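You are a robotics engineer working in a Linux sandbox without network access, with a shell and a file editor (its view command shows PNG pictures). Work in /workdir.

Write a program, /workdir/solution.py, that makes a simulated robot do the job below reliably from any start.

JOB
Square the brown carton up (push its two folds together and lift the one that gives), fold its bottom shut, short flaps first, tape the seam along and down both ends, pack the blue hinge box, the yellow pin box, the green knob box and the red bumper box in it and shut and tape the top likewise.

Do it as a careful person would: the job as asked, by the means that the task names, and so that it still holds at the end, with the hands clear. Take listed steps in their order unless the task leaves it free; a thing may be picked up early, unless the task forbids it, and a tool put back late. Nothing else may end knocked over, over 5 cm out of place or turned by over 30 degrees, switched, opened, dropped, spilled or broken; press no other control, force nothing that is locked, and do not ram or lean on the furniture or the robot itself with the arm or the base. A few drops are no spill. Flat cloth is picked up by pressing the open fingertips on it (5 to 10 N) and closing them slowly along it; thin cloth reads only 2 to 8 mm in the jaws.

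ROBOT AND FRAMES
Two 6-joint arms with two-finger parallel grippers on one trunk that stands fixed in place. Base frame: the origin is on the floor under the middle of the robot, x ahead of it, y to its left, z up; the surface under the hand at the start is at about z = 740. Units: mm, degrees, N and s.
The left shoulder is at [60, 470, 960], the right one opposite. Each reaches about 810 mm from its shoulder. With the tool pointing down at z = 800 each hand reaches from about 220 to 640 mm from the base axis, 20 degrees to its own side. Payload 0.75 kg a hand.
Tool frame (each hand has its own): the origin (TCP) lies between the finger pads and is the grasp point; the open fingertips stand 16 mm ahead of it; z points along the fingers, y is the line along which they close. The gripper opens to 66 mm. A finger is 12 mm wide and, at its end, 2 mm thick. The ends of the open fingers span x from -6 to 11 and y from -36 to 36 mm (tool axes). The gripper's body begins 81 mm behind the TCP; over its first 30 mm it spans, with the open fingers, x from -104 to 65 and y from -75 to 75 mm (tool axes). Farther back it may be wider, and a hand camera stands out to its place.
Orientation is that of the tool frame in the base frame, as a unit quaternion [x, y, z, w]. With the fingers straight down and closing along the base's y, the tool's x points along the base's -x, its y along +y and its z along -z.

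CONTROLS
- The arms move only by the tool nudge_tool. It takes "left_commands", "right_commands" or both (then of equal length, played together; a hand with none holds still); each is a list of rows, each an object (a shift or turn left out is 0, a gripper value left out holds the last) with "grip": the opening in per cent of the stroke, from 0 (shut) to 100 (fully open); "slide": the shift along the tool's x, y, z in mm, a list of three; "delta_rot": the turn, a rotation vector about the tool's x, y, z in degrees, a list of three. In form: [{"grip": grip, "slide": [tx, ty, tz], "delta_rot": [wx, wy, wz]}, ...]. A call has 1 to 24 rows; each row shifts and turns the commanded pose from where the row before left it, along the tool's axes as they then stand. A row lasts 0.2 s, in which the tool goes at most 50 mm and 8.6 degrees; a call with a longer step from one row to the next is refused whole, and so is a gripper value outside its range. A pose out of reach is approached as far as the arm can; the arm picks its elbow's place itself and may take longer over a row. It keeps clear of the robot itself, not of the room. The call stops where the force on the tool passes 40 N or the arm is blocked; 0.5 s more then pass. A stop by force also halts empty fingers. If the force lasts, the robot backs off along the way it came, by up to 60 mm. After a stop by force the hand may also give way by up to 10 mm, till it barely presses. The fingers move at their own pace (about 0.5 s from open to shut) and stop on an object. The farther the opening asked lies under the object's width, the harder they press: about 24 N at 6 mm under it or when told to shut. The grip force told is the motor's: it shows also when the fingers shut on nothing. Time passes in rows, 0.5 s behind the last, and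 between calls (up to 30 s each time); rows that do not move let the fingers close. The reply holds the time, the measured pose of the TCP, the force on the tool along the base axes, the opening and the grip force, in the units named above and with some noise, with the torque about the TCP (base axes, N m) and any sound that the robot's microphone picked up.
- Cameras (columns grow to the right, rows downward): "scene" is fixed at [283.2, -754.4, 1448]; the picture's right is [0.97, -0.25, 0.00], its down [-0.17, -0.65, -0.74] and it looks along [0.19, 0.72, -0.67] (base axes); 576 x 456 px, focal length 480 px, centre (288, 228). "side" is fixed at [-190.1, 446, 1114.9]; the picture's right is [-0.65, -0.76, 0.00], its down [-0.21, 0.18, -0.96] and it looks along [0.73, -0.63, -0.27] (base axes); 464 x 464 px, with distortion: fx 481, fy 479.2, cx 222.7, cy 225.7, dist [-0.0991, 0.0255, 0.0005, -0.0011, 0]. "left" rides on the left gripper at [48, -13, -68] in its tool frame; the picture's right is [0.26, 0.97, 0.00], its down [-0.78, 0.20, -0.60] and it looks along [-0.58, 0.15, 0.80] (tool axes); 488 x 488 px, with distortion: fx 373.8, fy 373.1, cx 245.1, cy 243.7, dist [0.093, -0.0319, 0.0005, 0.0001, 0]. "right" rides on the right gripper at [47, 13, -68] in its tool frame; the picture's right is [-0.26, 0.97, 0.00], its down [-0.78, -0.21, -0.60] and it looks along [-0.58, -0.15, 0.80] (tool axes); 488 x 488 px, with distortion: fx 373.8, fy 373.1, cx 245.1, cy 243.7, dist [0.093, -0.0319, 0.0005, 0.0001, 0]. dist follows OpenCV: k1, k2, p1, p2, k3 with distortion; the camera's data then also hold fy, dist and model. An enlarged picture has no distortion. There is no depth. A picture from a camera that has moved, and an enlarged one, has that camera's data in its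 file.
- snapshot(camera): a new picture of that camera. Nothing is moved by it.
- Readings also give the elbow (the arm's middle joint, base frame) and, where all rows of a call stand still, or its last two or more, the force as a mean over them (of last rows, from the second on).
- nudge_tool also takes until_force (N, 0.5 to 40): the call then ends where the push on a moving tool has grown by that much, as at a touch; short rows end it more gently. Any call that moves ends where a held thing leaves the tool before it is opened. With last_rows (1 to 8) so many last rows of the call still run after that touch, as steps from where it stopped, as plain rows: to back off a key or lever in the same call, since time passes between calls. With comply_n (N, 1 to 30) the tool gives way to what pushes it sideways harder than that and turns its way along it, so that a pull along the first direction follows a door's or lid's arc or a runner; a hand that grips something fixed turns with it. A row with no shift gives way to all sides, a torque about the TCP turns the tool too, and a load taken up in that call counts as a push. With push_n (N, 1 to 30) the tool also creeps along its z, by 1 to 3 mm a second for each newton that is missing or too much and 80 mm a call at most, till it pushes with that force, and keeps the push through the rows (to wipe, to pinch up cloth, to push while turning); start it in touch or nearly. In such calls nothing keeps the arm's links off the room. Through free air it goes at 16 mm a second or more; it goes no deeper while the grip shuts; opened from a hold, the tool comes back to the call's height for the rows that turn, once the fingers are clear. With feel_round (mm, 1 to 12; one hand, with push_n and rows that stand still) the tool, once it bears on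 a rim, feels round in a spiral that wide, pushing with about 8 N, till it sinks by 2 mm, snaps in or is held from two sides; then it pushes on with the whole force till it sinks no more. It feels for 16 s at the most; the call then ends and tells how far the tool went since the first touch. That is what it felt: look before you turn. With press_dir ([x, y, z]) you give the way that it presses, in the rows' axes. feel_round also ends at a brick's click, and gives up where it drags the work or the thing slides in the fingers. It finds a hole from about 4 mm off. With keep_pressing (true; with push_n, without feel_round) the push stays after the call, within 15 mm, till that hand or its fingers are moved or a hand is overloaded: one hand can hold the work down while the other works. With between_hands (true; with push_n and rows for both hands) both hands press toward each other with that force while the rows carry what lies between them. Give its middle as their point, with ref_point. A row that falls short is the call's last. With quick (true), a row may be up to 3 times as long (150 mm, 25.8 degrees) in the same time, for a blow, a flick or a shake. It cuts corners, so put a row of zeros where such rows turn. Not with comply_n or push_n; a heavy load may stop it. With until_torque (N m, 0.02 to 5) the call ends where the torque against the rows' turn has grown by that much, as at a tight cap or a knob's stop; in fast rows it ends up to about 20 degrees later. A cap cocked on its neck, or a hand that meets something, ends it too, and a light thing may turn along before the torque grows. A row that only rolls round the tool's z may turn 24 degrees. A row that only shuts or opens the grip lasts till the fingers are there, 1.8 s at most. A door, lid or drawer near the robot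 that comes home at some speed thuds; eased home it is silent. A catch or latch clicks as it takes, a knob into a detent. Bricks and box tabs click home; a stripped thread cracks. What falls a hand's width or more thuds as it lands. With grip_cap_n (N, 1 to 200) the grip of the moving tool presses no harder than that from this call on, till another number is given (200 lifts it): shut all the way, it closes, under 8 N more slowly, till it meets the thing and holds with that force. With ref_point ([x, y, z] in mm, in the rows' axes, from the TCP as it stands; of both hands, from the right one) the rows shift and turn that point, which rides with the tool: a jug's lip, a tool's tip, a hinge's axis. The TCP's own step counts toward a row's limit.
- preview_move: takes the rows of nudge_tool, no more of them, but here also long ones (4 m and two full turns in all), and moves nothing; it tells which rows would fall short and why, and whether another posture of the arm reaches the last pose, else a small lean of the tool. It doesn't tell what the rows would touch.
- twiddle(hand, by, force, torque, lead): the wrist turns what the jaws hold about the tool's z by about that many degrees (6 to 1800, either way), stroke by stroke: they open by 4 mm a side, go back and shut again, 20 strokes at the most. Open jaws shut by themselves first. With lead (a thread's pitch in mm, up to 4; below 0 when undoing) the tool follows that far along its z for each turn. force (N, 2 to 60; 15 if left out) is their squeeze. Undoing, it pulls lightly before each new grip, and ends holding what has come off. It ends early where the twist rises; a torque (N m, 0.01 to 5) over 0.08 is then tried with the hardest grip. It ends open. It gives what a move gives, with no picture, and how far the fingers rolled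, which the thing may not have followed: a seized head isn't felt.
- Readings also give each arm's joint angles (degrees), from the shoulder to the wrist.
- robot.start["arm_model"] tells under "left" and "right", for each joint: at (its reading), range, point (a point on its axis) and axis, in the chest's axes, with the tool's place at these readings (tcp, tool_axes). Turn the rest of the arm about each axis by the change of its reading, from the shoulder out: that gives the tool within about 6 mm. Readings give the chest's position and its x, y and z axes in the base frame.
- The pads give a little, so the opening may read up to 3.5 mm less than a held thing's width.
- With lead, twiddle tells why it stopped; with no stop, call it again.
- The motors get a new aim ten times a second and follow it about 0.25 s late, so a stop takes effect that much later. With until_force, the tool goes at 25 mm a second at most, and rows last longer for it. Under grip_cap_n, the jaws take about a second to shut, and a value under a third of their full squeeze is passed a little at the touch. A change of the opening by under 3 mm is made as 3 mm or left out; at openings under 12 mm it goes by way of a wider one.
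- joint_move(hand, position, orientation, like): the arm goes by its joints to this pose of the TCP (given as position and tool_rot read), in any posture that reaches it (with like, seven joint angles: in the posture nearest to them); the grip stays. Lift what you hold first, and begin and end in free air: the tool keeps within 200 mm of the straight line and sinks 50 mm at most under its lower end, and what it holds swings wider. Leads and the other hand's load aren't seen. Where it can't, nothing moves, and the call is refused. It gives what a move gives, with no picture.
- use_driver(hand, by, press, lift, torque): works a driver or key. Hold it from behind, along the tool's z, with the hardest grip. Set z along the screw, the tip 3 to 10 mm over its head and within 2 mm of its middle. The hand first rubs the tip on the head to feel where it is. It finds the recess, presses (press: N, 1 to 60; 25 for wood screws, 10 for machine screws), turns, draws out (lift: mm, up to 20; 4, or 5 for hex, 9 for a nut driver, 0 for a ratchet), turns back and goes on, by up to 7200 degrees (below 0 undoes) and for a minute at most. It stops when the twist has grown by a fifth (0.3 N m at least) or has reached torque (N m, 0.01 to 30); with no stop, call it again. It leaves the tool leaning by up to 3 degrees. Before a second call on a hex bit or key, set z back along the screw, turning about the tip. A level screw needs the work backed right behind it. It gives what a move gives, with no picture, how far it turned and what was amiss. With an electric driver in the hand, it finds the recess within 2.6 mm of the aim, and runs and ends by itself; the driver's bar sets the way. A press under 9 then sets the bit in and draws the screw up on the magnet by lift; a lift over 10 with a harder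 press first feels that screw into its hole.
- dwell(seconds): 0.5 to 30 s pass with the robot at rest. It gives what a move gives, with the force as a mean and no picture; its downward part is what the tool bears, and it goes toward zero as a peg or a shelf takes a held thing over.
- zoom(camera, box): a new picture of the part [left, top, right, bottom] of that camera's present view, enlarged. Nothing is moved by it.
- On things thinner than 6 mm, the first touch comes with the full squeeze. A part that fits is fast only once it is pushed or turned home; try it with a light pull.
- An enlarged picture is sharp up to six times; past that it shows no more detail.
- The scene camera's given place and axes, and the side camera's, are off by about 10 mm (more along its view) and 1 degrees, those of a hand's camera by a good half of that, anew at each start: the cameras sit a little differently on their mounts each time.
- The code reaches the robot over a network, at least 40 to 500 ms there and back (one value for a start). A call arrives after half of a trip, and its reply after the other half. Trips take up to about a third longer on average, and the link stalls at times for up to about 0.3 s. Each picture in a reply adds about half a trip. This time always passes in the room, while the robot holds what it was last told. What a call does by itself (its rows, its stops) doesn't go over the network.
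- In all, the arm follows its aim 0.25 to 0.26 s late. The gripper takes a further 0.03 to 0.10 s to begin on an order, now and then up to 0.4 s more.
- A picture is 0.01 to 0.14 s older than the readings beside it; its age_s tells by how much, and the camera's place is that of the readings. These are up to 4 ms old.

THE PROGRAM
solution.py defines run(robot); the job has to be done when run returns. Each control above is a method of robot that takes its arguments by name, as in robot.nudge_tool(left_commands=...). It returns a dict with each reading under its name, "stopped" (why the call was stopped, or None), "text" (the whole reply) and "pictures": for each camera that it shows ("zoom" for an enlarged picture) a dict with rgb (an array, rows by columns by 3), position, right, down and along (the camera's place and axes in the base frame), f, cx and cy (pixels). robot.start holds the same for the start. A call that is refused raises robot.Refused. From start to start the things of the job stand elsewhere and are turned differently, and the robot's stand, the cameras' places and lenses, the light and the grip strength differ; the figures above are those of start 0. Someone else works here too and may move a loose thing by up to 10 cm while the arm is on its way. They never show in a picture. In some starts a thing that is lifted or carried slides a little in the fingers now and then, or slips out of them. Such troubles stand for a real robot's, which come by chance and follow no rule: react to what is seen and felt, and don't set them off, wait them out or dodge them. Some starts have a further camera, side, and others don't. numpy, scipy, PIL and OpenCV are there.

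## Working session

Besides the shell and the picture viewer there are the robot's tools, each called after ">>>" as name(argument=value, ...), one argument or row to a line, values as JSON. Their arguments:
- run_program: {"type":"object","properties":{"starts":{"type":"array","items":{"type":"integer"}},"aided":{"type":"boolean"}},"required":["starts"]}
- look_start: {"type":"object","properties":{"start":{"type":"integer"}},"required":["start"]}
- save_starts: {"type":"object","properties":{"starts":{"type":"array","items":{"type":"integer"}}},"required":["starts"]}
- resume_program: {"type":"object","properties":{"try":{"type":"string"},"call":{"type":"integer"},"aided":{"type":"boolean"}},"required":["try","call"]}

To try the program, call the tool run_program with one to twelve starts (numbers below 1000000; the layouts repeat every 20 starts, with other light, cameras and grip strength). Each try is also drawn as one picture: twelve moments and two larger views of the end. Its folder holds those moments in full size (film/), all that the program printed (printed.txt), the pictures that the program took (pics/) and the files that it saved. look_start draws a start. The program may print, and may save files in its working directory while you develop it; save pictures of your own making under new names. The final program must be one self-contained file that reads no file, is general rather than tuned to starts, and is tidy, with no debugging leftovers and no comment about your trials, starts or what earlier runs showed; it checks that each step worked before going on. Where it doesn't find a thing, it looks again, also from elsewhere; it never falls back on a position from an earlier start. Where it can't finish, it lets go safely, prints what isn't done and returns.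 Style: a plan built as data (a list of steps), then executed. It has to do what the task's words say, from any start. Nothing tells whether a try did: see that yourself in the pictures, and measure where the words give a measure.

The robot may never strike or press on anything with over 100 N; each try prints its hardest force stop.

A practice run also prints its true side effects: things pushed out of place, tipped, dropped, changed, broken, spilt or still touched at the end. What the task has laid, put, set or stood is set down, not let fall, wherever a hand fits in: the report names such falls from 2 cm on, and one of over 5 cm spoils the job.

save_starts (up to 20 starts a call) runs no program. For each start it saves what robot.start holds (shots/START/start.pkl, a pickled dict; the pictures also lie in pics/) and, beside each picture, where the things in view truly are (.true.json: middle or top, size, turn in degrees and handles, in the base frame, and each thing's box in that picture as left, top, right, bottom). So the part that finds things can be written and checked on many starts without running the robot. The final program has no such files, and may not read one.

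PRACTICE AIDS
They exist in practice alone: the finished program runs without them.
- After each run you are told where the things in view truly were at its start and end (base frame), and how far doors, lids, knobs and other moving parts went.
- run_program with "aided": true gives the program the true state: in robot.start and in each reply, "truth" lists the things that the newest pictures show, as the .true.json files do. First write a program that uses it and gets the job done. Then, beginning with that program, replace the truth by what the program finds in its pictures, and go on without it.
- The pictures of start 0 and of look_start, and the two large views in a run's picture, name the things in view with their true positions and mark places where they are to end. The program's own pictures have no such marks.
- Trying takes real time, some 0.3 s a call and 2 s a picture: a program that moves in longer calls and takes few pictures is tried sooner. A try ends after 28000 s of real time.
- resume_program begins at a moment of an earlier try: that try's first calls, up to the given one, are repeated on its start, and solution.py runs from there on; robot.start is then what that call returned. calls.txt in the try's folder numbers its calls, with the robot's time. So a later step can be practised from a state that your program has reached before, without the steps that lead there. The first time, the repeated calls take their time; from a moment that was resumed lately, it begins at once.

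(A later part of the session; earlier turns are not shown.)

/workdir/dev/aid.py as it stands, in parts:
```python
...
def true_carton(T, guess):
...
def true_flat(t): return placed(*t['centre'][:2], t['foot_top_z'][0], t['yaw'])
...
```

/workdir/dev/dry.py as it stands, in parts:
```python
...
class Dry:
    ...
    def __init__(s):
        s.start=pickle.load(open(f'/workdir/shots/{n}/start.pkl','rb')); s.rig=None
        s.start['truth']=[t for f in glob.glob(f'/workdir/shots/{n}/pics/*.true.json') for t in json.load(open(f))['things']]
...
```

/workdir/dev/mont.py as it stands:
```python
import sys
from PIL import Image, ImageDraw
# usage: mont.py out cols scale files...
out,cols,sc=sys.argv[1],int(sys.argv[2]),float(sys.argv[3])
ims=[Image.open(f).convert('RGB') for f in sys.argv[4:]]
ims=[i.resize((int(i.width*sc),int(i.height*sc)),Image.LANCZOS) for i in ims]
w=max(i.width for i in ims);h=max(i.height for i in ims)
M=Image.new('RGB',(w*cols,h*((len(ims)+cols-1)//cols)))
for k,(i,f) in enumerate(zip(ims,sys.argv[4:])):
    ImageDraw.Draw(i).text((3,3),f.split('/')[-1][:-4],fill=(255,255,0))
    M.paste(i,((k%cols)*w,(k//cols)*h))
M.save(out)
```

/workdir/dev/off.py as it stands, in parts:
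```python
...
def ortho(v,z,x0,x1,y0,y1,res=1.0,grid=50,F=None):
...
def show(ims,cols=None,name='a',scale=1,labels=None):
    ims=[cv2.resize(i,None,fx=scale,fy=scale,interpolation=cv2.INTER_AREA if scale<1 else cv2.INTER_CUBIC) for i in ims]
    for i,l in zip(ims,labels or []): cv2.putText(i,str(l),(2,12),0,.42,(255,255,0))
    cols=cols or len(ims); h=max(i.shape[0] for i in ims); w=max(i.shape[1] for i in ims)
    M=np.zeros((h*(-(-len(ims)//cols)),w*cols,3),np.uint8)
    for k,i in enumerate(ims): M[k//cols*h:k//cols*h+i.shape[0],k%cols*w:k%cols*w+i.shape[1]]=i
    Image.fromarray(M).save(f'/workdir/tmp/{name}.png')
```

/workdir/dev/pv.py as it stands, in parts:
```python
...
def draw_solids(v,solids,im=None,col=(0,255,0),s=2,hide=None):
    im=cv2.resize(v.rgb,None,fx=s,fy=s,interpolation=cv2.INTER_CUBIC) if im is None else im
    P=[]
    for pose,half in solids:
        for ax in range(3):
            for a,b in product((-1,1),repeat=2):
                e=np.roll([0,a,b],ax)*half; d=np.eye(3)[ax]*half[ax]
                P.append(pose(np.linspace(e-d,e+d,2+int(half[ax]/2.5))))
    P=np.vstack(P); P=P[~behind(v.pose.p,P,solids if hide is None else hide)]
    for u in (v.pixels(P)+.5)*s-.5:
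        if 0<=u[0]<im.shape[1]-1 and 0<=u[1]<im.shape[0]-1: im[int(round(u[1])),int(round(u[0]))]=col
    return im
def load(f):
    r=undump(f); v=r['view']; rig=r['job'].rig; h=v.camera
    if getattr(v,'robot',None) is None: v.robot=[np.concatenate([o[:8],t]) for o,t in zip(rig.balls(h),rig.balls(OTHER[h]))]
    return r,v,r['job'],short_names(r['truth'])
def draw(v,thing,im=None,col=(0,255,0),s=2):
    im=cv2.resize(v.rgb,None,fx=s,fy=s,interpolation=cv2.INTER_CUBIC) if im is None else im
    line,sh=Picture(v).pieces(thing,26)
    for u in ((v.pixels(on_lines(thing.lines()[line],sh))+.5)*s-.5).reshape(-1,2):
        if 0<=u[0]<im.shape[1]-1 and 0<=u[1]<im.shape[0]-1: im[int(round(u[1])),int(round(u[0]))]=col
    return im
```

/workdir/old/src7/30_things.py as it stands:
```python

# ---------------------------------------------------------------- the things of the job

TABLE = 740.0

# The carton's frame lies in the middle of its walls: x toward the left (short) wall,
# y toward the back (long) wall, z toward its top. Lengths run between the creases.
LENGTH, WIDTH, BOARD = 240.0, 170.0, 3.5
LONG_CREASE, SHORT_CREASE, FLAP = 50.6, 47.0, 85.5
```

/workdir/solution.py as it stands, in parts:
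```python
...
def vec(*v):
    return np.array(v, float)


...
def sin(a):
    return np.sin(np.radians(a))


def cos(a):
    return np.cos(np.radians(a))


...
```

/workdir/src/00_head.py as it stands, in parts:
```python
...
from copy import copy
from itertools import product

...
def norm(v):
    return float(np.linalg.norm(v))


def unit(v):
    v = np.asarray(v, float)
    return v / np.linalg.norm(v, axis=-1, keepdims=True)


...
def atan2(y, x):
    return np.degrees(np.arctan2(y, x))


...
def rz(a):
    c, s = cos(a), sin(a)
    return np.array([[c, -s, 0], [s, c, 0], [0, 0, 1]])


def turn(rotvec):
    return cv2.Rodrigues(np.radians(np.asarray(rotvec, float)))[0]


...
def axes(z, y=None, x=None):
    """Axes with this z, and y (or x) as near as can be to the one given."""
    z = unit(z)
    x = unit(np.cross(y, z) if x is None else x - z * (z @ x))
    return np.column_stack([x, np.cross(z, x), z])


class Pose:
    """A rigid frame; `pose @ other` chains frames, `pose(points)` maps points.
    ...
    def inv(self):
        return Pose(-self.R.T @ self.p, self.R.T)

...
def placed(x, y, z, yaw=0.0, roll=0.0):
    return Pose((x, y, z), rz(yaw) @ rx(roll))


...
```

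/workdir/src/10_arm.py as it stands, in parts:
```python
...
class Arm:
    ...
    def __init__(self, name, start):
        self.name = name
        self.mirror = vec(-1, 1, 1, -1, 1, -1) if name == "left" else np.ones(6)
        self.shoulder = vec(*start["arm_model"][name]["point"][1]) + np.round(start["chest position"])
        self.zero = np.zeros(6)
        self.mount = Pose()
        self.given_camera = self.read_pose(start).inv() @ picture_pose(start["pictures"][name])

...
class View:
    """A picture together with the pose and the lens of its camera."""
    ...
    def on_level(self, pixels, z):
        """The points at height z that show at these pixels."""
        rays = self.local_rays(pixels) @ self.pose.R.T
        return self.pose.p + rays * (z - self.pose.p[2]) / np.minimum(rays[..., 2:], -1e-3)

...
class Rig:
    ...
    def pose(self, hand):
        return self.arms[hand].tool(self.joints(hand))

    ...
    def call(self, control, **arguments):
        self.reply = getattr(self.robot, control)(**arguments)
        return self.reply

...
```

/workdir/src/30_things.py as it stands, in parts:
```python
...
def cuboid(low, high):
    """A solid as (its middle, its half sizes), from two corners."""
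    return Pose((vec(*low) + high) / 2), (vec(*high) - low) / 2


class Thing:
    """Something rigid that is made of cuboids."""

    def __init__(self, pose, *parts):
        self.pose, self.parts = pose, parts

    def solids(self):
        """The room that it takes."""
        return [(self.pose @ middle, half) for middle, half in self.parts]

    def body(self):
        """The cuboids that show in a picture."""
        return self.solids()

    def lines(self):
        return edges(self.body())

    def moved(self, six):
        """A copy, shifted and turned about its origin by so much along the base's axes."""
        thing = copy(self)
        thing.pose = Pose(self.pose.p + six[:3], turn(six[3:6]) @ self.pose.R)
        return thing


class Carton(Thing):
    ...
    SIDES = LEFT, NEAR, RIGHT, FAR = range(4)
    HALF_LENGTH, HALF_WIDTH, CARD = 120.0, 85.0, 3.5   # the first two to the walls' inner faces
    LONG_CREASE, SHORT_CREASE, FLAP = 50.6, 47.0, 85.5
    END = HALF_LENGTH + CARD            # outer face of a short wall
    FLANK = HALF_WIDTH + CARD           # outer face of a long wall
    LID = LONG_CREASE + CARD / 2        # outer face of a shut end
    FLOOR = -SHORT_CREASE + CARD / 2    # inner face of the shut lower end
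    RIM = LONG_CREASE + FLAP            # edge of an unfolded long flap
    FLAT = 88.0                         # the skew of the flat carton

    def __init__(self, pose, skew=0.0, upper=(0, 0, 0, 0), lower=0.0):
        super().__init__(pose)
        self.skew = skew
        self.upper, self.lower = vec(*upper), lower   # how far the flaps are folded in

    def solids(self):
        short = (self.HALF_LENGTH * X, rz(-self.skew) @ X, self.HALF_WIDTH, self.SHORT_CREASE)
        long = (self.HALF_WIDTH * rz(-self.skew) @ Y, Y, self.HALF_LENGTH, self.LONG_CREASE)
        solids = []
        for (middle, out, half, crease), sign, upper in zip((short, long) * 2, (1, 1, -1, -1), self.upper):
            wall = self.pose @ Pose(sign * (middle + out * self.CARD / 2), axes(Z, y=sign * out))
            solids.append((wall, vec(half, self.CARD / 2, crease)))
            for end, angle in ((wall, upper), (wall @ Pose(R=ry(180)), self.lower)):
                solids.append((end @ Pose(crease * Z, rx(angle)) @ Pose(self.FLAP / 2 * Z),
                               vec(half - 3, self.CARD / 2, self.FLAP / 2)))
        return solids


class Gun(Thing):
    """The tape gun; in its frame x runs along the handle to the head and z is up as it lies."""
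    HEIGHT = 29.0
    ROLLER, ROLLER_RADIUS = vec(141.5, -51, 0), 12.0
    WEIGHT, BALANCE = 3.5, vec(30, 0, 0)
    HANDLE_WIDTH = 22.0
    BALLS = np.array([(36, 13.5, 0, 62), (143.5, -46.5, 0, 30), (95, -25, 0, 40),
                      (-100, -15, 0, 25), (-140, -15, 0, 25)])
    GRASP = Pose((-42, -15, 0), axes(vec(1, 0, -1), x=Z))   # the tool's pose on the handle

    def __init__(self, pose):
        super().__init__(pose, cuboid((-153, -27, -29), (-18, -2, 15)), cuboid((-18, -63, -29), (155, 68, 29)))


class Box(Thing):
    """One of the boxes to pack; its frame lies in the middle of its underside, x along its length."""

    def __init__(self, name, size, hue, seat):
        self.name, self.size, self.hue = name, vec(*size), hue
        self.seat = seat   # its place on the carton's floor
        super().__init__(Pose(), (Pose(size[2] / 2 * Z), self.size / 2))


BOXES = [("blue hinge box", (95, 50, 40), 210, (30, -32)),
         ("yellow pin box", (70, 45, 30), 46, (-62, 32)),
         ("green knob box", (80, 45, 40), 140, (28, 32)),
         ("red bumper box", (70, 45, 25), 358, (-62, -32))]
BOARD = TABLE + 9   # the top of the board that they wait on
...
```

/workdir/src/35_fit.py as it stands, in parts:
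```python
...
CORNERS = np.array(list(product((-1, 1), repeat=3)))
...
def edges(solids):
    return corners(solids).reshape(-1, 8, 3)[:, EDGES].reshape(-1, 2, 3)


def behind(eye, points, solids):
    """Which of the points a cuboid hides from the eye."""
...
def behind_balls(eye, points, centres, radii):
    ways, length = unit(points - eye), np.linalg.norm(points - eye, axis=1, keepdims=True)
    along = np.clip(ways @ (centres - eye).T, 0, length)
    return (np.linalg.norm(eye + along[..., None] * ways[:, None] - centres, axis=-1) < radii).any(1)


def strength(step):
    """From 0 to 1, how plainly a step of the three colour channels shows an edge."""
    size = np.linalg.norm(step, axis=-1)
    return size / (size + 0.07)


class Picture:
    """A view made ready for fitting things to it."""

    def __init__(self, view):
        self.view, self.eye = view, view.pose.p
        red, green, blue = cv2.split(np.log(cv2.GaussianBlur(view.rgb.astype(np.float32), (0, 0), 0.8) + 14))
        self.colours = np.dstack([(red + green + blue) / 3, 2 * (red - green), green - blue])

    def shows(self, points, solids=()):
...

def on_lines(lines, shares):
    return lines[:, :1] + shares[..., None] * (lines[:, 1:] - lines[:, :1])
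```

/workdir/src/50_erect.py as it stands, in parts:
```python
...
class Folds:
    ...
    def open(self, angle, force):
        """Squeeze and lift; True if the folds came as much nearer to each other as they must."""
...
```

View /workdir/tmp/a.png

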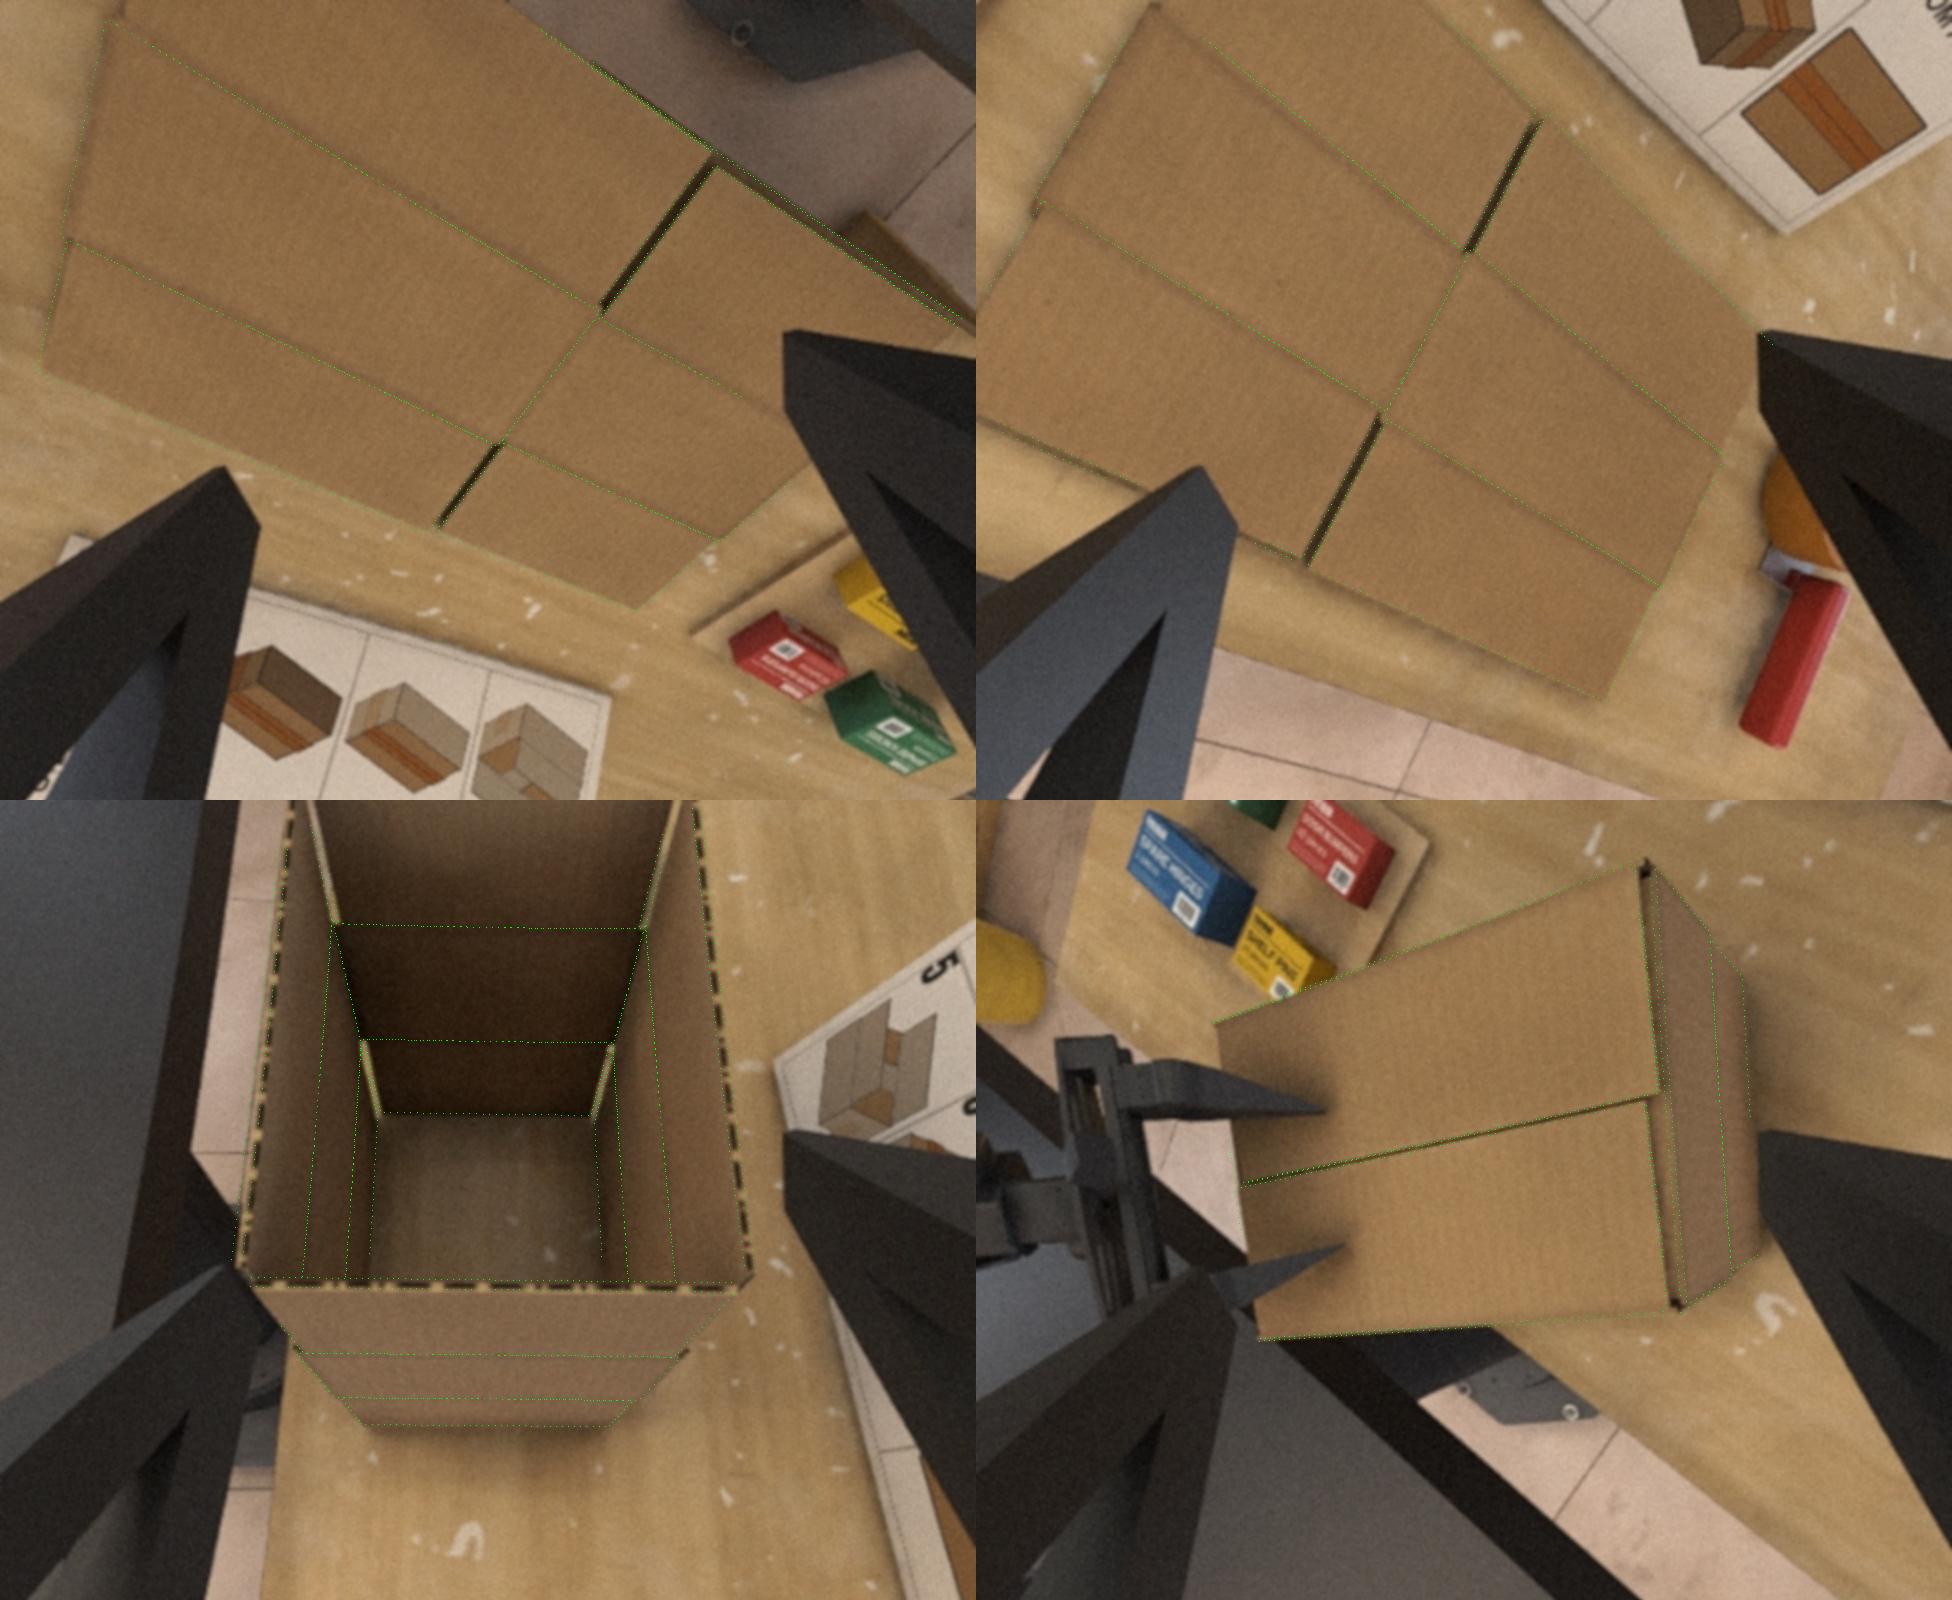

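```bash
cd /workdir; cat > tmp/a.py <<'EOF'
exec(open('/workdir/dev/pv.py').read())
V=[load(f)[1] for f in sorted(glob.glob('runs/078_start5/see_*gun.pk'))]
def ring(c,r,n=24):
    a=np.linspace(0,360,n+1); p=np.c_[r*cos(a),r*sin(a),0*a]+c; return np.stack([p[:-1],p[1:]],1)
class G(Thing):
    def __init__(s,g):
        s.g=g; s.pose=placed(g[0],g[1],769,g[2])
    def body(s):
        g=s.g; m,h=cuboid((g[3],-15-g[5]/2,g[6]),(g[4],-15+g[5]/2,g[7])); return [(s.pose@m,h)]
    def lines(s):
        g=s.g
        return np.vstack([edges(s.body()),s.pose(ring(vec(36,g[8],g[9]),g[10],12)),s.pose(ring(vec(36,g[8],g[11]),g[12],12)),s.pose(ring(vec(g[13],g[14],g[15]),g[16],8))])
g=vec(470,-550,10,-152,-22,22,-15,15,13.5,22,37.5,22,54.5,143.5,-46.5,27,12)
for v in V:
    red=(v.rgb[...,0]>2.2*v.rgb[...,1].astype(float))&(v.rgb[...,0]>80)
    n,l,st,c=cv2.connectedComponentsWithStats(red.astype(np.uint8))
    print([(st[i,4],v.on_level(c[i],788).round()) for i in range(1,n) if st[i,4]>300],v.pose.p)
ims=[ortho(v,791,300,680,-660,-440,.5,0) for v in V]; show(ims)
import json
C={}
for n in range(20):
  for cam in('scene','side','left','right'):
    f=f'shots/{n}/pics/000_{cam}.true.json'
    if not os.path.exists(f): continue
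    v=View(pickle.load(open(f'shots/{n}/start.pkl','rb'))['pictures'][cam],cam); P=Picture(v)
    for t in json.load(open(f))['things']:
        if ' box' in t['name']:
            b=np.array(t['box'] if 'box' in t else t['picture_box']).astype(int); p=P.colours[max(0,b[1]):b[3],max(0,b[0]):b[2]].reshape(-1,3)[:,1:]/(2,1)
            c0={'y':(.22,1.5),'r':(1.1,-.08),'g':(-.7,.43),'b':(-.55,-.38)}[t['name'][0]]
            k=np.linalg.norm(p-c0,axis=1)<.55
            if k.sum()>150: C.setdefault(t['name'],[]).append(np.median(p[k],0))
np.set_printoptions(precision=2)
for k,c in C.items(): print(k,len(c),np.median(c,0),np.min(c,0),np.max(c,0))
EOF
python3 tmp/a.py | sed 's/  */ /g'
```

```text
[(np.int32(5404), array([ 510., -555., 788.])), (np.int32(2369), array([ 395., -576., 788.]))] [ 532. -455.2 1126.8]
[(np.int32(3886), array([ 379., -576., 788.])), (np.int32(4364), array([ 507., -555., 788.]))] [ 399.3 -454.7 1125. ]
[(np.int32(5391), array([ 510., -557., 788.])), (np.int32(1219), array([ 412., -583., 788.]))] [ 596.9 -568. 1128.5]Traceback (most recent call last):
  File "/workdir/tmp/a.py", line 28, in <module>
    b=np.array(t['box'] if 'box' in t else t['picture_box']).astype(int); p=P.colours[max(0,b[1]):b[3],max(0,b[0]):b[2]].reshape(-1,3)[:,1:]/(2,1)
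                                           ~^^^^^^^^^^^^^^^
KeyError: 'picture_box'
```

```bash
cd /workdir; python3 -c "
import json;print(json.load(open('shots/3/pics/000_scene.true.json'))['things'][1])"
```

```text
{'name': 'blue hinge box', 'centre': [378.0, 180.0, 769.0], 'size': [95.0, 50.0, 40.0], 'yaw': -83.0, 'tilt': 0, 'foot_top_z': [749.0, 789.0], 'box': [315, 132, 337, 169]}
```

View /workdir/tmp/a.png

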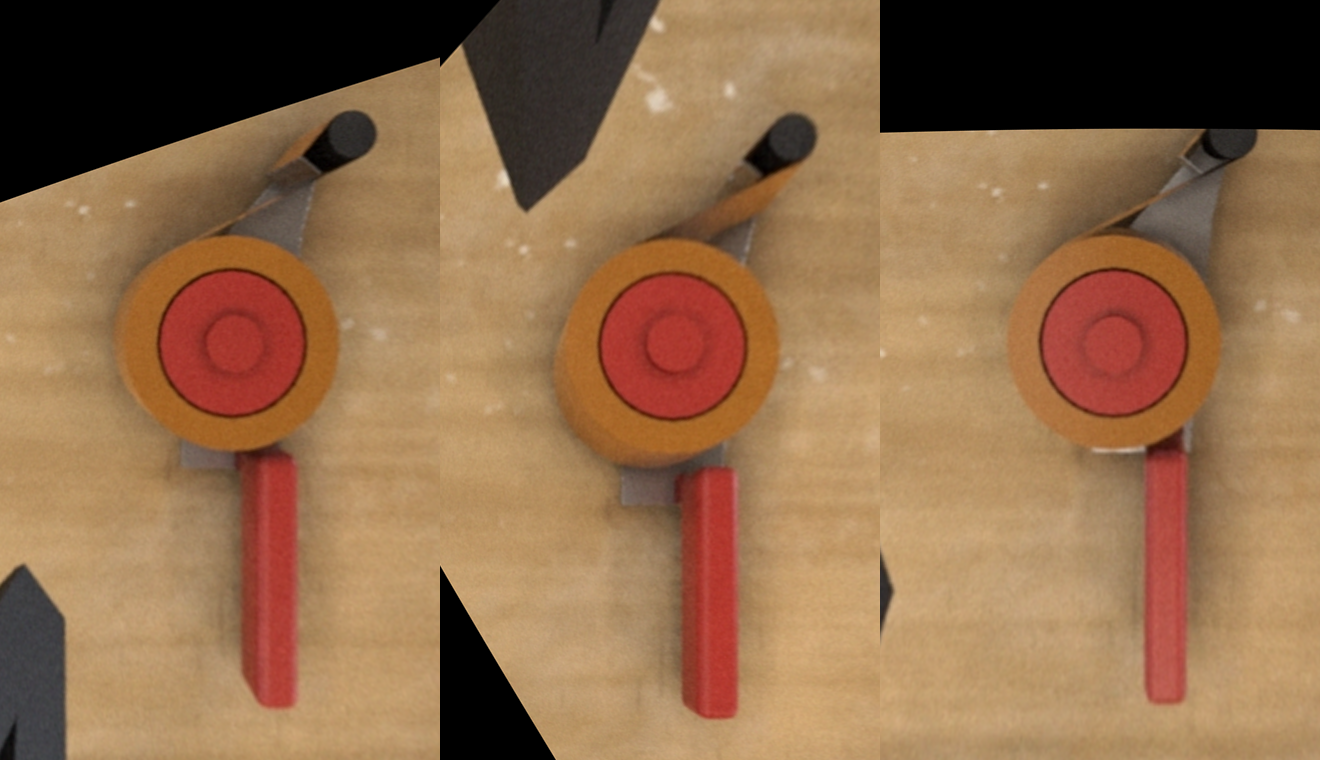

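```bash
cd /workdir; for r in 062 063 064 065 066 067 068 069 070 072; do echo $r $(ls runs/${r}_start17/pics/*right.png 2>/dev/null | xargs -n1 basename | tr '\n' ' '); done; python3 dev/mont.py tmp/m.png 4 0.8 $(ls runs/072_start17/pics/*right.png | tail -8)
```

```text
062 153_right.png
063 164_right.png
064 000_right.png 051_right.png
065 159_right.png
066
067
068
069
070
072basename: missing operand
Try 'basename --help' for more information.
basename: missing operand
Try 'basename --help' for more information.
basename: missing operand
Try 'basename --help' for more information.
basename: missing operand
Try 'basename --help' for more information.
basename: missing operand
Try 'basename --help' for more information.
basename: missing operand
Try 'basename --help' for more information.
ls: cannot access 'runs/072_start17/pics/*right.png': No such file or directory
Traceback (most recent call last):
  File "/workdir/dev/mont.py", line 7, in <module>
    w=max(i.width for i in ims);h=max(i.height for i in ims)
ValueError: max() iterable argument is empty
```

```bash
cd /workdir; python3 - <<'EOF'
p='/workdir/src/35_fit.py'; s=open(p).read()
a=s.index('class Picture'); 
s=s[:a]+'''def on_lines(lines, shares):
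    return lines[:, :1] + shares[..., None] * (lines[:, 1:] - lines[:, :1])


def normals_of(pixels):
    return unit(pixels[..., -1, :] - pixels[..., 0, :] + 1e-9)[..., ::-1] * (1, -1)


class Picture:
    """A view made ready for fitting things to it."""
    BEARINGS = 12   # of the edges that the coarse search tells apart

    def __init__(self, view):
        self.view, self.eye = view, view.pose.p
        red, green, blue = cv2.split(np.log(cv2.GaussianBlur(view.rgb.astype(np.float32), (0, 0), 0.8) + 14))
        self.colours = np.dstack([(red + green + blue) / 3, 2 * (red - green), green - blue])

    def shows(self, points, solids=()):
        return (self.view.inside(self.view.pixels(points)) & ~behind(self.eye, points, solids)
                & ~behind_balls(self.eye, points, *self.view.robot))

    def paint(self, points, tint):
        """From 0 to 1, how well the picture has this tint where the points show."""
        pixels = self.view.pixels(points)
        spots = np.clip(pixels.round().astype(int), 0, np.subtract(self.colours.shape[1::-1], 1))
        off = self.colours[spots[..., 1], spots[..., 0], 1:] / (2, 1) - tint
        return np.exp(-(np.linalg.norm(off, axis=-1) / 0.5) ** 4) * self.view.inside(pixels)

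    def pieces(self, thing, length=26):
        """A thing's lines, cut into pieces of so many pixels: the number of each one's line, and shares along it."""
        lines = thing.lines()
        ends = self.view.pixels(lines)
        counts = np.clip(np.round(np.linalg.norm(ends[:, 1] - ends[:, 0], axis=-1) / length + 0.2), 0, 20).astype(int)
        line = np.repeat(np.arange(len(lines)), counts)
        before = np.arange(len(line)) - np.searchsorted(line, line)
        return line, (before[:, None] + np.linspace(0.06, 0.94, 8)) / counts[line, None]

    def shown_pieces(self, thing):
        line, shares = self.pieces(thing)
        shown = self.shows(on_lines(thing.lines()[line], shares[:, [0, 3, 7]]).reshape(-1, 3), thing.body())
        return line[shown.reshape(-1, 3).all(1)], shares[shown.reshape(-1, 3).all(1)]

    def profiles(self, pixels, reach):
        """For each piece, how much an edge stands out at each half pixel to its side."""
        offsets, normals = np.arange(-reach - 8, reach + 8.1, 0.5), normals_of(pixels)[:, None, None]
        sides = [cv2.remap(self.colours, np.float32(pixels[:, None] + (offsets[:, None, None] + side) * normals
                                                    ).reshape(len(pixels), -1, 2),
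                           None, cv2.INTER_LINEAR, borderMode=cv2.BORDER_REPLICATE) for side in (1, -1)]
        plain = strength((sides[0] - sides[1]).reshape(len(pixels), len(offsets), -1, 3).mean(2))
        gain = gaussian_filter1d(plain, reach / 4, axis=1) - gaussian_filter1d(plain, 12 + reach, axis=1)
        return gain * (np.abs(offsets) <= reach)

    def quality(self, thing, reach=3):
        """How well a thing's lines lie on the picture's edges; about 0.2 where it truly is."""
        line, shares = self.shown_pieces(thing)
        if len(line) < 6:
            return 0.0
        gain = self.profiles(self.view.pixels(on_lines(thing.lines()[line], shares)), reach)
        spots = thing.spots()
        paint = self.paint(spots, thing.tint)[self.shows(spots)].sum() / (self.shows(spots).sum() + 0.1)
        return gain[:, gain.shape[1] // 2].sum() / (len(line) + 10) * min(1, paint / 0.5)

    def fit(self, first, spread, reaches=(24, 12, 6, 3)):
        """The thing, moved by about `spread` at most, so that its lines lie best on the picture's edges."""
        state, random = np.zeros(len(spread)), np.random.default_rng(0)
        for reach in reaches:
            line, shares = self.shown_pieces(first.moved(state))
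            if len(line) < 6:
                break
            pixels, *others = [self.view.pixels(on_lines(first.moved(state + step).lines()[line], shares))
                               for step in [0, *np.diag(spread / 50)]]
            slopes = 50 * ((others - pixels).mean(2) * normals_of(pixels)).sum(-1)
            gain, mean = self.profiles(pixels, reach), np.zeros(len(spread))
            cover = np.linalg.inv(np.eye(len(spread)) + 4 * len(spread) * slopes @ slopes.T / len(line) / reach ** 2)
            for _ in range(9):
                tries = random.multivariate_normal(mean, cover, 900)
                at = np.clip(np.round(2 * tries @ slopes) + gain.shape[1] // 2, 0, gain.shape[1] - 1).astype(int)
                scores = gain[np.arange(len(line)), at].sum(1) - 0.12 * ((tries + state / spread) ** 2).sum(1)
                best = tries[np.argsort(-scores)[:60]]
                mean, cover = best.mean(0), 0.2 * cover + np.cov(best.T)
            state = state + mean * spread
        return first.moved(state)

    @cached_property
    def edge_maps(self):
        """At half size, for each bearing: how much an edge that faces that way stands out near each pixel."""
        small, maps = cv2.resize(self.colours, None, fx=0.5, fy=0.5, interpolation=cv2.INTER_AREA), []
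        x, y = np.meshgrid(np.arange(-7, 8), np.arange(-7, 8))
        for bearing in np.arange(self.BEARINGS) * 180 / self.BEARINGS:
            across, along = x * cos(bearing) + y * sin(bearing), y * cos(bearing) - x * sin(bearing)
            kernel = across * np.exp(-across ** 2 / 1.5 - along ** 2 / 25)
            plain = cv2.dilate(strength(cv2.filter2D(small, -1, 1.5 * kernel / np.abs(kernel).sum())), np.ones((3, 3)))
            maps.append(cv2.GaussianBlur(plain, (0, 0), 1.2) - cv2.GaussianBlur(plain, (0, 0), 8))
        return np.array(maps)

    def search(self, thing, reach, turns, count=4):
        """The thing at the places on its level, within reach, where it is likeliest to be."""
        steps, found = np.arange(-reach, reach + 1, 6), []
        for angle in turns:
            shifts = np.array(list(product(steps, steps, [0])))
            turned = thing.moved(vec(0, 0, 0, 0, 0, angle))
            paint = self.paint(turned.spots() + shifts[:, None], thing.tint).mean(1)
            shifts, paint = shifts[paint > 0.35], paint[paint > 0.35]
            if not len(shifts):
                continue
            middle = shifts.mean(0)
            there = turned.moved(np.r_[middle, 0, 0, 0])
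            line, shares = self.pieces(there, 36)
            points = on_lines(there.lines()[line], shares[:, 3:5])
            points = points[~behind(self.eye, points[:, 0], there.body())]
            normals = normals_of(self.view.pixels(points))
            bearings = np.round(atan2(normals[:, 1], normals[:, 0]) * self.BEARINGS / 180).astype(int) % self.BEARINGS
            pixels = self.view.pixels(points[:, 0] - middle + shifts[:, None])
            inside = self.view.inside(pixels)
            columns, rows = np.moveaxis((pixels / 2 * inside[..., None]).astype(int), -1, 0)
            scores = (self.edge_maps[bearings, rows, columns] * inside).sum(1) / (inside.sum(1) + len(points) / 3 + 1)
            found += [(scores[i] * paint[i], np.r_[shifts[i], 0, 0, angle]) for i in np.argsort(-scores * paint)[:12]]
        kept = []
        for _, six in sorted(found, key=lambda pair: -pair[0]):
            if len(kept) < count and all(norm(six - other) > 16 for other in kept):
                kept.append(six)
        return [thing.moved(six) for six in kept]

    def locate(self, thing, reach, turns):
        """The thing where it fits the picture best; where it was expected wins a close call."""
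        fits = [self.fit(start, thing.SPREAD) for start in [thing, *self.search(thing, reach, turns)]]
        return max(fits, key=lambda fit: self.quality(fit) + 0.01 * (fit is fits[0]))
'''
open(p,'w').write(s)

p='/workdir/src/00_head.py'; s=open(p).read()
s=s.replace('from itertools','from functools import cached_property\nfrom itertools'); open(p,'w').write(s)

p='/workdir/src/30_things.py'; s=open(p).read()
s=s.replace('''class Thing:
    """Something rigid that is made of cuboids."""
''','''def ring(centre, radius, count):
    """The sides of a polygon that stands for a level circle."""
    points = np.array([centre + rz(a) @ X * radius * (1 + 3.3 / count ** 2) for a in np.linspace(0, 360, count + 1)])
    return np.stack([points[:-1], points[1:]], 1)


class Thing:
    """Something that is made of cuboids."""
    SPREAD = vec(10, 10, 2.5, 0.4, 0.4, 5)   # by how much a fit may shift and turn it
    tint = None                              # its colour, as the logarithms of red to green and of green to blue
''')
s=s.replace('''    def moved(self, six):
        """A copy, shifted and turned about its origin by so much along the base's axes."""
        thing = copy(self)
        thing.pose = Pose(self.pose.p + six[:3], turn(six[3:6]) @ self.pose.R)
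        return thing
''','''    def spots(self):
        """Points at which it shows its tint."""
        return np.vstack([pose(half * (0.55, 0.55, 1) * CORNERS[1::2]) for pose, half in self.body()])

    def moved(self, change):
        """A copy, shifted and turned about its origin by so much along the base's axes."""
        thing = copy(self)
        thing.pose = Pose(self.pose.p + change[:3], turn(change[3:6]) @ self.pose.R)
        return thing
''')
s=s.replace('''    FLAT = 88.0                         # the skew of the flat carton
''','''    FLAT = 88.0                         # the skew of the flat carton
    SPREAD = vec(12, 12, 3, 0.4, 0.4, 4, 2, 4, 4, 4, 4)   # and change its skew and its upper flaps
    tint = (0.25, 0.38)
''')
s=s.replace('''        return solids


class Gun''','''        return solids

    def spots(self):
        return np.array([pose.p for pose, _ in self.solids()])

    def moved(self, change):
        carton = super().moved(change)
        if len(change) > 6:
            carton.skew, carton.upper = self.skew + change[6], self.upper + change[7:]
            if self.pose.R[2, 1] < -0.7:   # the wall that it lies on stays where it is
                carton.pose = carton.pose @ Pose(self.HALF_WIDTH * (rz(-self.skew) - rz(-carton.skew)) @ Y)
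        return carton


class Gun''')
s=s.replace('''vec(141.5, -51, 0), 12.0''','''vec(141.5, -48.5, 0), 12.0
    HUB = vec(37.5, 11.3, 22)   # the middle of the roll's upper face
    tint = (1.15, 0.0)''')
s=s.replace('''cuboid((-18, -63, -29), (155, 68, 29)))
''','''cuboid((-18, -63, -29), (155, 68, 29)))

    def body(self):
        middle, half = cuboid((-151, -25.5, -14), (-22.5, -4.5, 13))
        return [(self.pose @ middle, half)]

    def lines(self):
        rings = [ring(self.HUB, 37, 12), ring(self.HUB, 53.7, 16), ring(self.ROLLER + 23 * Z, 12, 6)]
        return np.vstack([super().lines(), self.pose(np.vstack(rings))])

    def spots(self):
        return self.pose([*ring(self.HUB, 24, 4)[:, 0], *[(x, -15, 5) for x in (-135, -100, -70, -40)]])
''')
s=s.replace('''name, size, hue, seat):
        self.name, self.size, self.hue = name, vec(*size), hue''','''name, size, tint, seat):
        self.name, self.size, self.tint = name, vec(*size), tint''')
s=s.replace(', 210, (',', (-0.55, -0.38), (').replace(', 46, (',', (0.22, 1.5), (').replace(', 140, (',', (-0.7, 0.43), (').replace(', 358, (',', (1.1, -0.08), (')
open(p,'w').write(s)
p='/workdir/dev/pv.py'; s=open(p).read()
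s=s.replace('Picture(v).pieces(thing,26)','Picture(v).shown_pieces(thing)').replace("im[int(round(u[1])),int(round(u[0]))]=col\n    return im\ndef load","im[int(round(u[1])),int(round(u[0]))]=col\n    return im\ndef load")
s=s[:s.index('def draw(v')]+'''def draw(v,thing,im=None,col=(0,255,0),s=1):
    im=cv2.resize(v.rgb,None,fx=s,fy=s,interpolation=cv2.INTER_CUBIC) if im is None else im
    line,sh=Picture(v).shown_pieces(thing)
    for u in ((v.pixels(on_lines(thing.lines()[line],sh[:,[1,6]]))+.5)*s-.5): cv2.line(im,*[tuple((p*16).astype(int).tolist()) for p in u],col,1,cv2.LINE_AA,4)
    return im
'''
open(p,'w').write(s)
EOF
cat > tmp/a.py <<'EOF'
exec(open('/workdir/dev/pv.py').read())
import json
C={}
for n in range(20):
  for cam in('scene','side','left','right'):
    f=f'shots/{n}/pics/000_{cam}.true.json'
    if not os.path.exists(f): continue
    v=View(pickle.load(open(f'shots/{n}/start.pkl','rb'))['pictures'][cam],cam); P=Picture(v)
    for t in json.load(open(f))['things']:
        if ' box' in t['name'] and 'box' in t:
            b=np.array(t['box']).astype(int); p=P.colours[max(0,b[1]):b[3],max(0,b[0]):b[2]].reshape(-1,3)[:,1:]/(2,1)
            c0={'y':(.22,1.5),'r':(1.1,-.08),'g':(-.7,.43),'b':(-.55,-.38)}[t['name'][0]]
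            k=np.linalg.norm(p-c0,axis=1)<.55
            if k.sum()>150: C.setdefault(t['name'],[]).append(np.median(p[k],0))
    u=v.pixels(vec(440,-235,750)).astype(int)
    if v.inside(u) and P.colours[u[1],u[0],0]>4.5: C.setdefault('carton',[]).append(P.colours[u[1],u[0],1:]/(2,1))
np.set_printoptions(precision=2)
for k,c in C.items(): print(k,len(c),np.median(c,0),np.min(c,0),np.max(c,0))
np.set_printoptions(precision=1)
ims=[]
for f in sorted(glob.glob('runs/078_start5/see_*gun.pk')):
    r,v,job,T=load(f); P=Picture(v); t=time.time(); g=P.locate(Gun(placed(420,-500,769,40)),200,range(0,360,8)); print(g.pose.p,g.pose.yaw,P.quality(g),time.time()-t); ims.append(draw(v,g))
rng=np.random.default_rng(1)
for f in sorted(glob.glob('runs/07[458]*/see_*carton.pk')):
    r,v,job,T=load(f); c=true_carton(T,job.carton); P=Picture(v)
    c0=c.moved(np.r_[rng.uniform(-70,70,2),0,0,0,rng.uniform(-25,25)]); t=time.time()
    k=P.locate(c0,114,range(-30,31,5)); print(f[5:8],f[-13:-10],k.pose.p-c.pose.p,f'{k.pose.yaw-c.pose.yaw:.1f} {k.skew-c.skew:.1f}',k.upper-c.upper,f'{P.quality(k):.3f} {time.time()-t:.1f}s',np.array([100*P.quality(P.fit(s,s.SPREAD)) for s in [c0,*P.search(c0,114,range(-30,31,5))]]))
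show(ims)
EOF
python3 tmp/a.py | sed 's/  */ /g'
```

```text
blue hinge box 60 [-0.24 -0.17] [-0.32 -0.24] [-0.17 -0.09]
yellow pin box 62 [0.25 1.08] [0.2 1. ] [0.37 1.23]
green knob box 57 [-0.28 0.34] [-0.36 0.25] [-0.23 0.46]
red bumper box 53 [0.74 0.19] [0.66 0.11] [0.82 0.24]
carton 59 [0.26 0.39] [0.21 0.32] [0.32 0.46]
[ 471.4 -567.5 768. ] -0.005803792233394266 0.29030117 0.6950843334197998
[ 470.2 -567.3 767.7] -0.20724892473068804 0.2810084 0.7372143268585205
[ 471.5 -568. 768.3] -0.04669557364128293 0.3238271 0.6926255226135254
074 046 [-4.2 -6.3 2.8] -0.2 -1.2 [-0.2 -0.3 -0.2 -0.3] 0.185 1.1s [ 1.7 18.5 8.6 6.9 8.6]
074 054 [-1.2 -8.8 2.7] -0.3 -0.1 [-0.4 0.1 -0.4 -3.4] 0.168 1.0s [ 8.1 16.8 16.8 9.5 6.9]
074 062 [-1.7 -1.8 2.1] -0.2 0.2 [-0.1 0.7 0.3 1.4] 0.166 1.1s [ 5.9 16.6 6.9 9.3 9.2]
074 071 [-3.5 -4.6 1.6] -0.3 -0.5 [ 0.9 -6. 0.2 2. ] 0.210 1.1s [ 1.6 21. 9.7 20.9 3.8]
074 079 [-1.6 -0.7 1.9] -0.2 -0.5 [-0.7 2.1 0.1 0.4] 0.160 1.1s [14.5 16. 15.4 9.9 9. ]
074 088 [-1.9 -1.8 -3.4] -1.3 0.2 [3.1 3.2 0.3 4.5] 0.158 1.1s [10.2 15.8 12.9 10.8 9.1]
074 112 [-2.3 -3.9 1.3] -0.3 -0.3 [ 2.3 0.9 0.6 -1.6] 0.206 1.0s [ 2.2 20.6 19.3 19.2 7.8]
075 092 [-4. -2.5 -3.8] -0.4 1.3 [-3.5 1.7 -0.3 -4.9] 0.206 1.1s [ 1.9 20.6 13.5 10.6 11.3]
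075 114 [-3.7 -3.5 -2.8] -0.4 -0.1 [ 1. -0.5 0.1 2.5] 0.183 1.1s [ 7. 18.3 10.5 10.9 10.1]
075 133 [-2.2 -2.2 0. ] -0.5 -0.0 [-1.1 -0.1 -2.1 -0.3] 0.183 1.3s [ 2.6 18.3 10.1 9.8 9.6]
075 147 [-1.1 -3.5 -0.4] -0.2 -0.2 [1.2 0.5 0.9 0.3] 0.207 1.2s [10.1 20.7 13.1 13.7 12.9]
075 160 [-0.2 -3.3 0.2] -0.3 -0.1 [ 2. -0.9 -0.2 0.8] 0.231 1.2s [ 9.7 23.1 18.1 9.2 8. ]
075 201 [-1.7 -3. -1.7] -0.2 -0.2 [ 1.3 -0.2 -3.3 -0.5] 0.215 1.2s [ 9. 21.5 7.5 11.1 4.5]
078 188 [-1.6 -4.4 -0.4] -0.2 0.7 [ 2.4 0. 1.6 -2.5] 0.215 1.1s [ 3.2 21.5 14.5 15.4 21.5]
078 210 [-1.7 -3.5 -0.7] -0.1 0.3 [-1.2 1.8 0.7 -1.5] 0.229 1.0s [ 5.5 22.9 14.5 14.8 17.1]
```

```bash
cd /workdir; cat > tmp/a.py <<'EOF'
exec(open('/workdir/dev/pv.py').read())
C={}
for f in sorted(glob.glob('runs/07[458]*/see_*.pk')):
    r,v,job,T=load(f); P=Picture(v); c=true_carton(T,job.carton)
    for n,b in job.boxes.items():
        b.pose=true_flat(T[n]); pts=b.pose(np.array([(x*b.size[0],y*b.size[1],b.size[2]) for x in np.linspace(-.4,.4,9) for y in np.linspace(-.35,.35,5)]))
        if P.shows(pts,c.solids()).all():
            u=v.pixels(pts).round().astype(int); C.setdefault(n,[]).extend(P.colours[u[:,1],u[:,0],1:]/(2,1))
    if 'gun' in f:
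        g=Gun(placed(471,-567.5,769,0))
        for n,pts in (('hub',g.spots()[:4]),('handle',g.spots()[4:]),('tape',g.pose(ring(g.HUB,46,8)[:,0]))):
            u=v.pixels(pts).round().astype(int); C.setdefault(n,[]).extend(P.colours[u[:,1],u[:,0],1:]/(2,1))
np.set_printoptions(precision=2)
for k,c in C.items(): print(k,len(c),*np.percentile(c,[10,30,50,70,90],axis=0))
EOF
python3 tmp/a.py | sed 's/  */ /g'
```

```text
red bumper box 315 [0.27 0.07] [0.39 0.1 ] [0.48 0.12] [0.63 0.14] [0.72 0.22]
yellow pin box 90 [0.19 0.52] [0.23 0.97] [0.24 1.07] [0.25 1.15] [0.26 1.22]
green knob box 135 [-0.32 0.14] [-0.26 0.2 ] [-0.19 0.24] [-0.09 0.29] [0.05 0.34]
blue hinge box 180 [-0.39 -0.28] [-0.25 -0.19] [-0.2 -0.16] [-0.15 -0.13] [-0.01 -0.01]
hub 12 [0.83 0.13] [0.92 0.14] [0.96 0.14] [0.97 0.15] [0.98 0.15]
handle 12 [0.72 0.13] [0.83 0.14] [0.91 0.15] [0.96 0.15] [0.97 0.17]
tape 24 [0.39 0.54] [0.43 0.73] [0.44 0.76] [0.44 0.78] [0.45 0.79]
```

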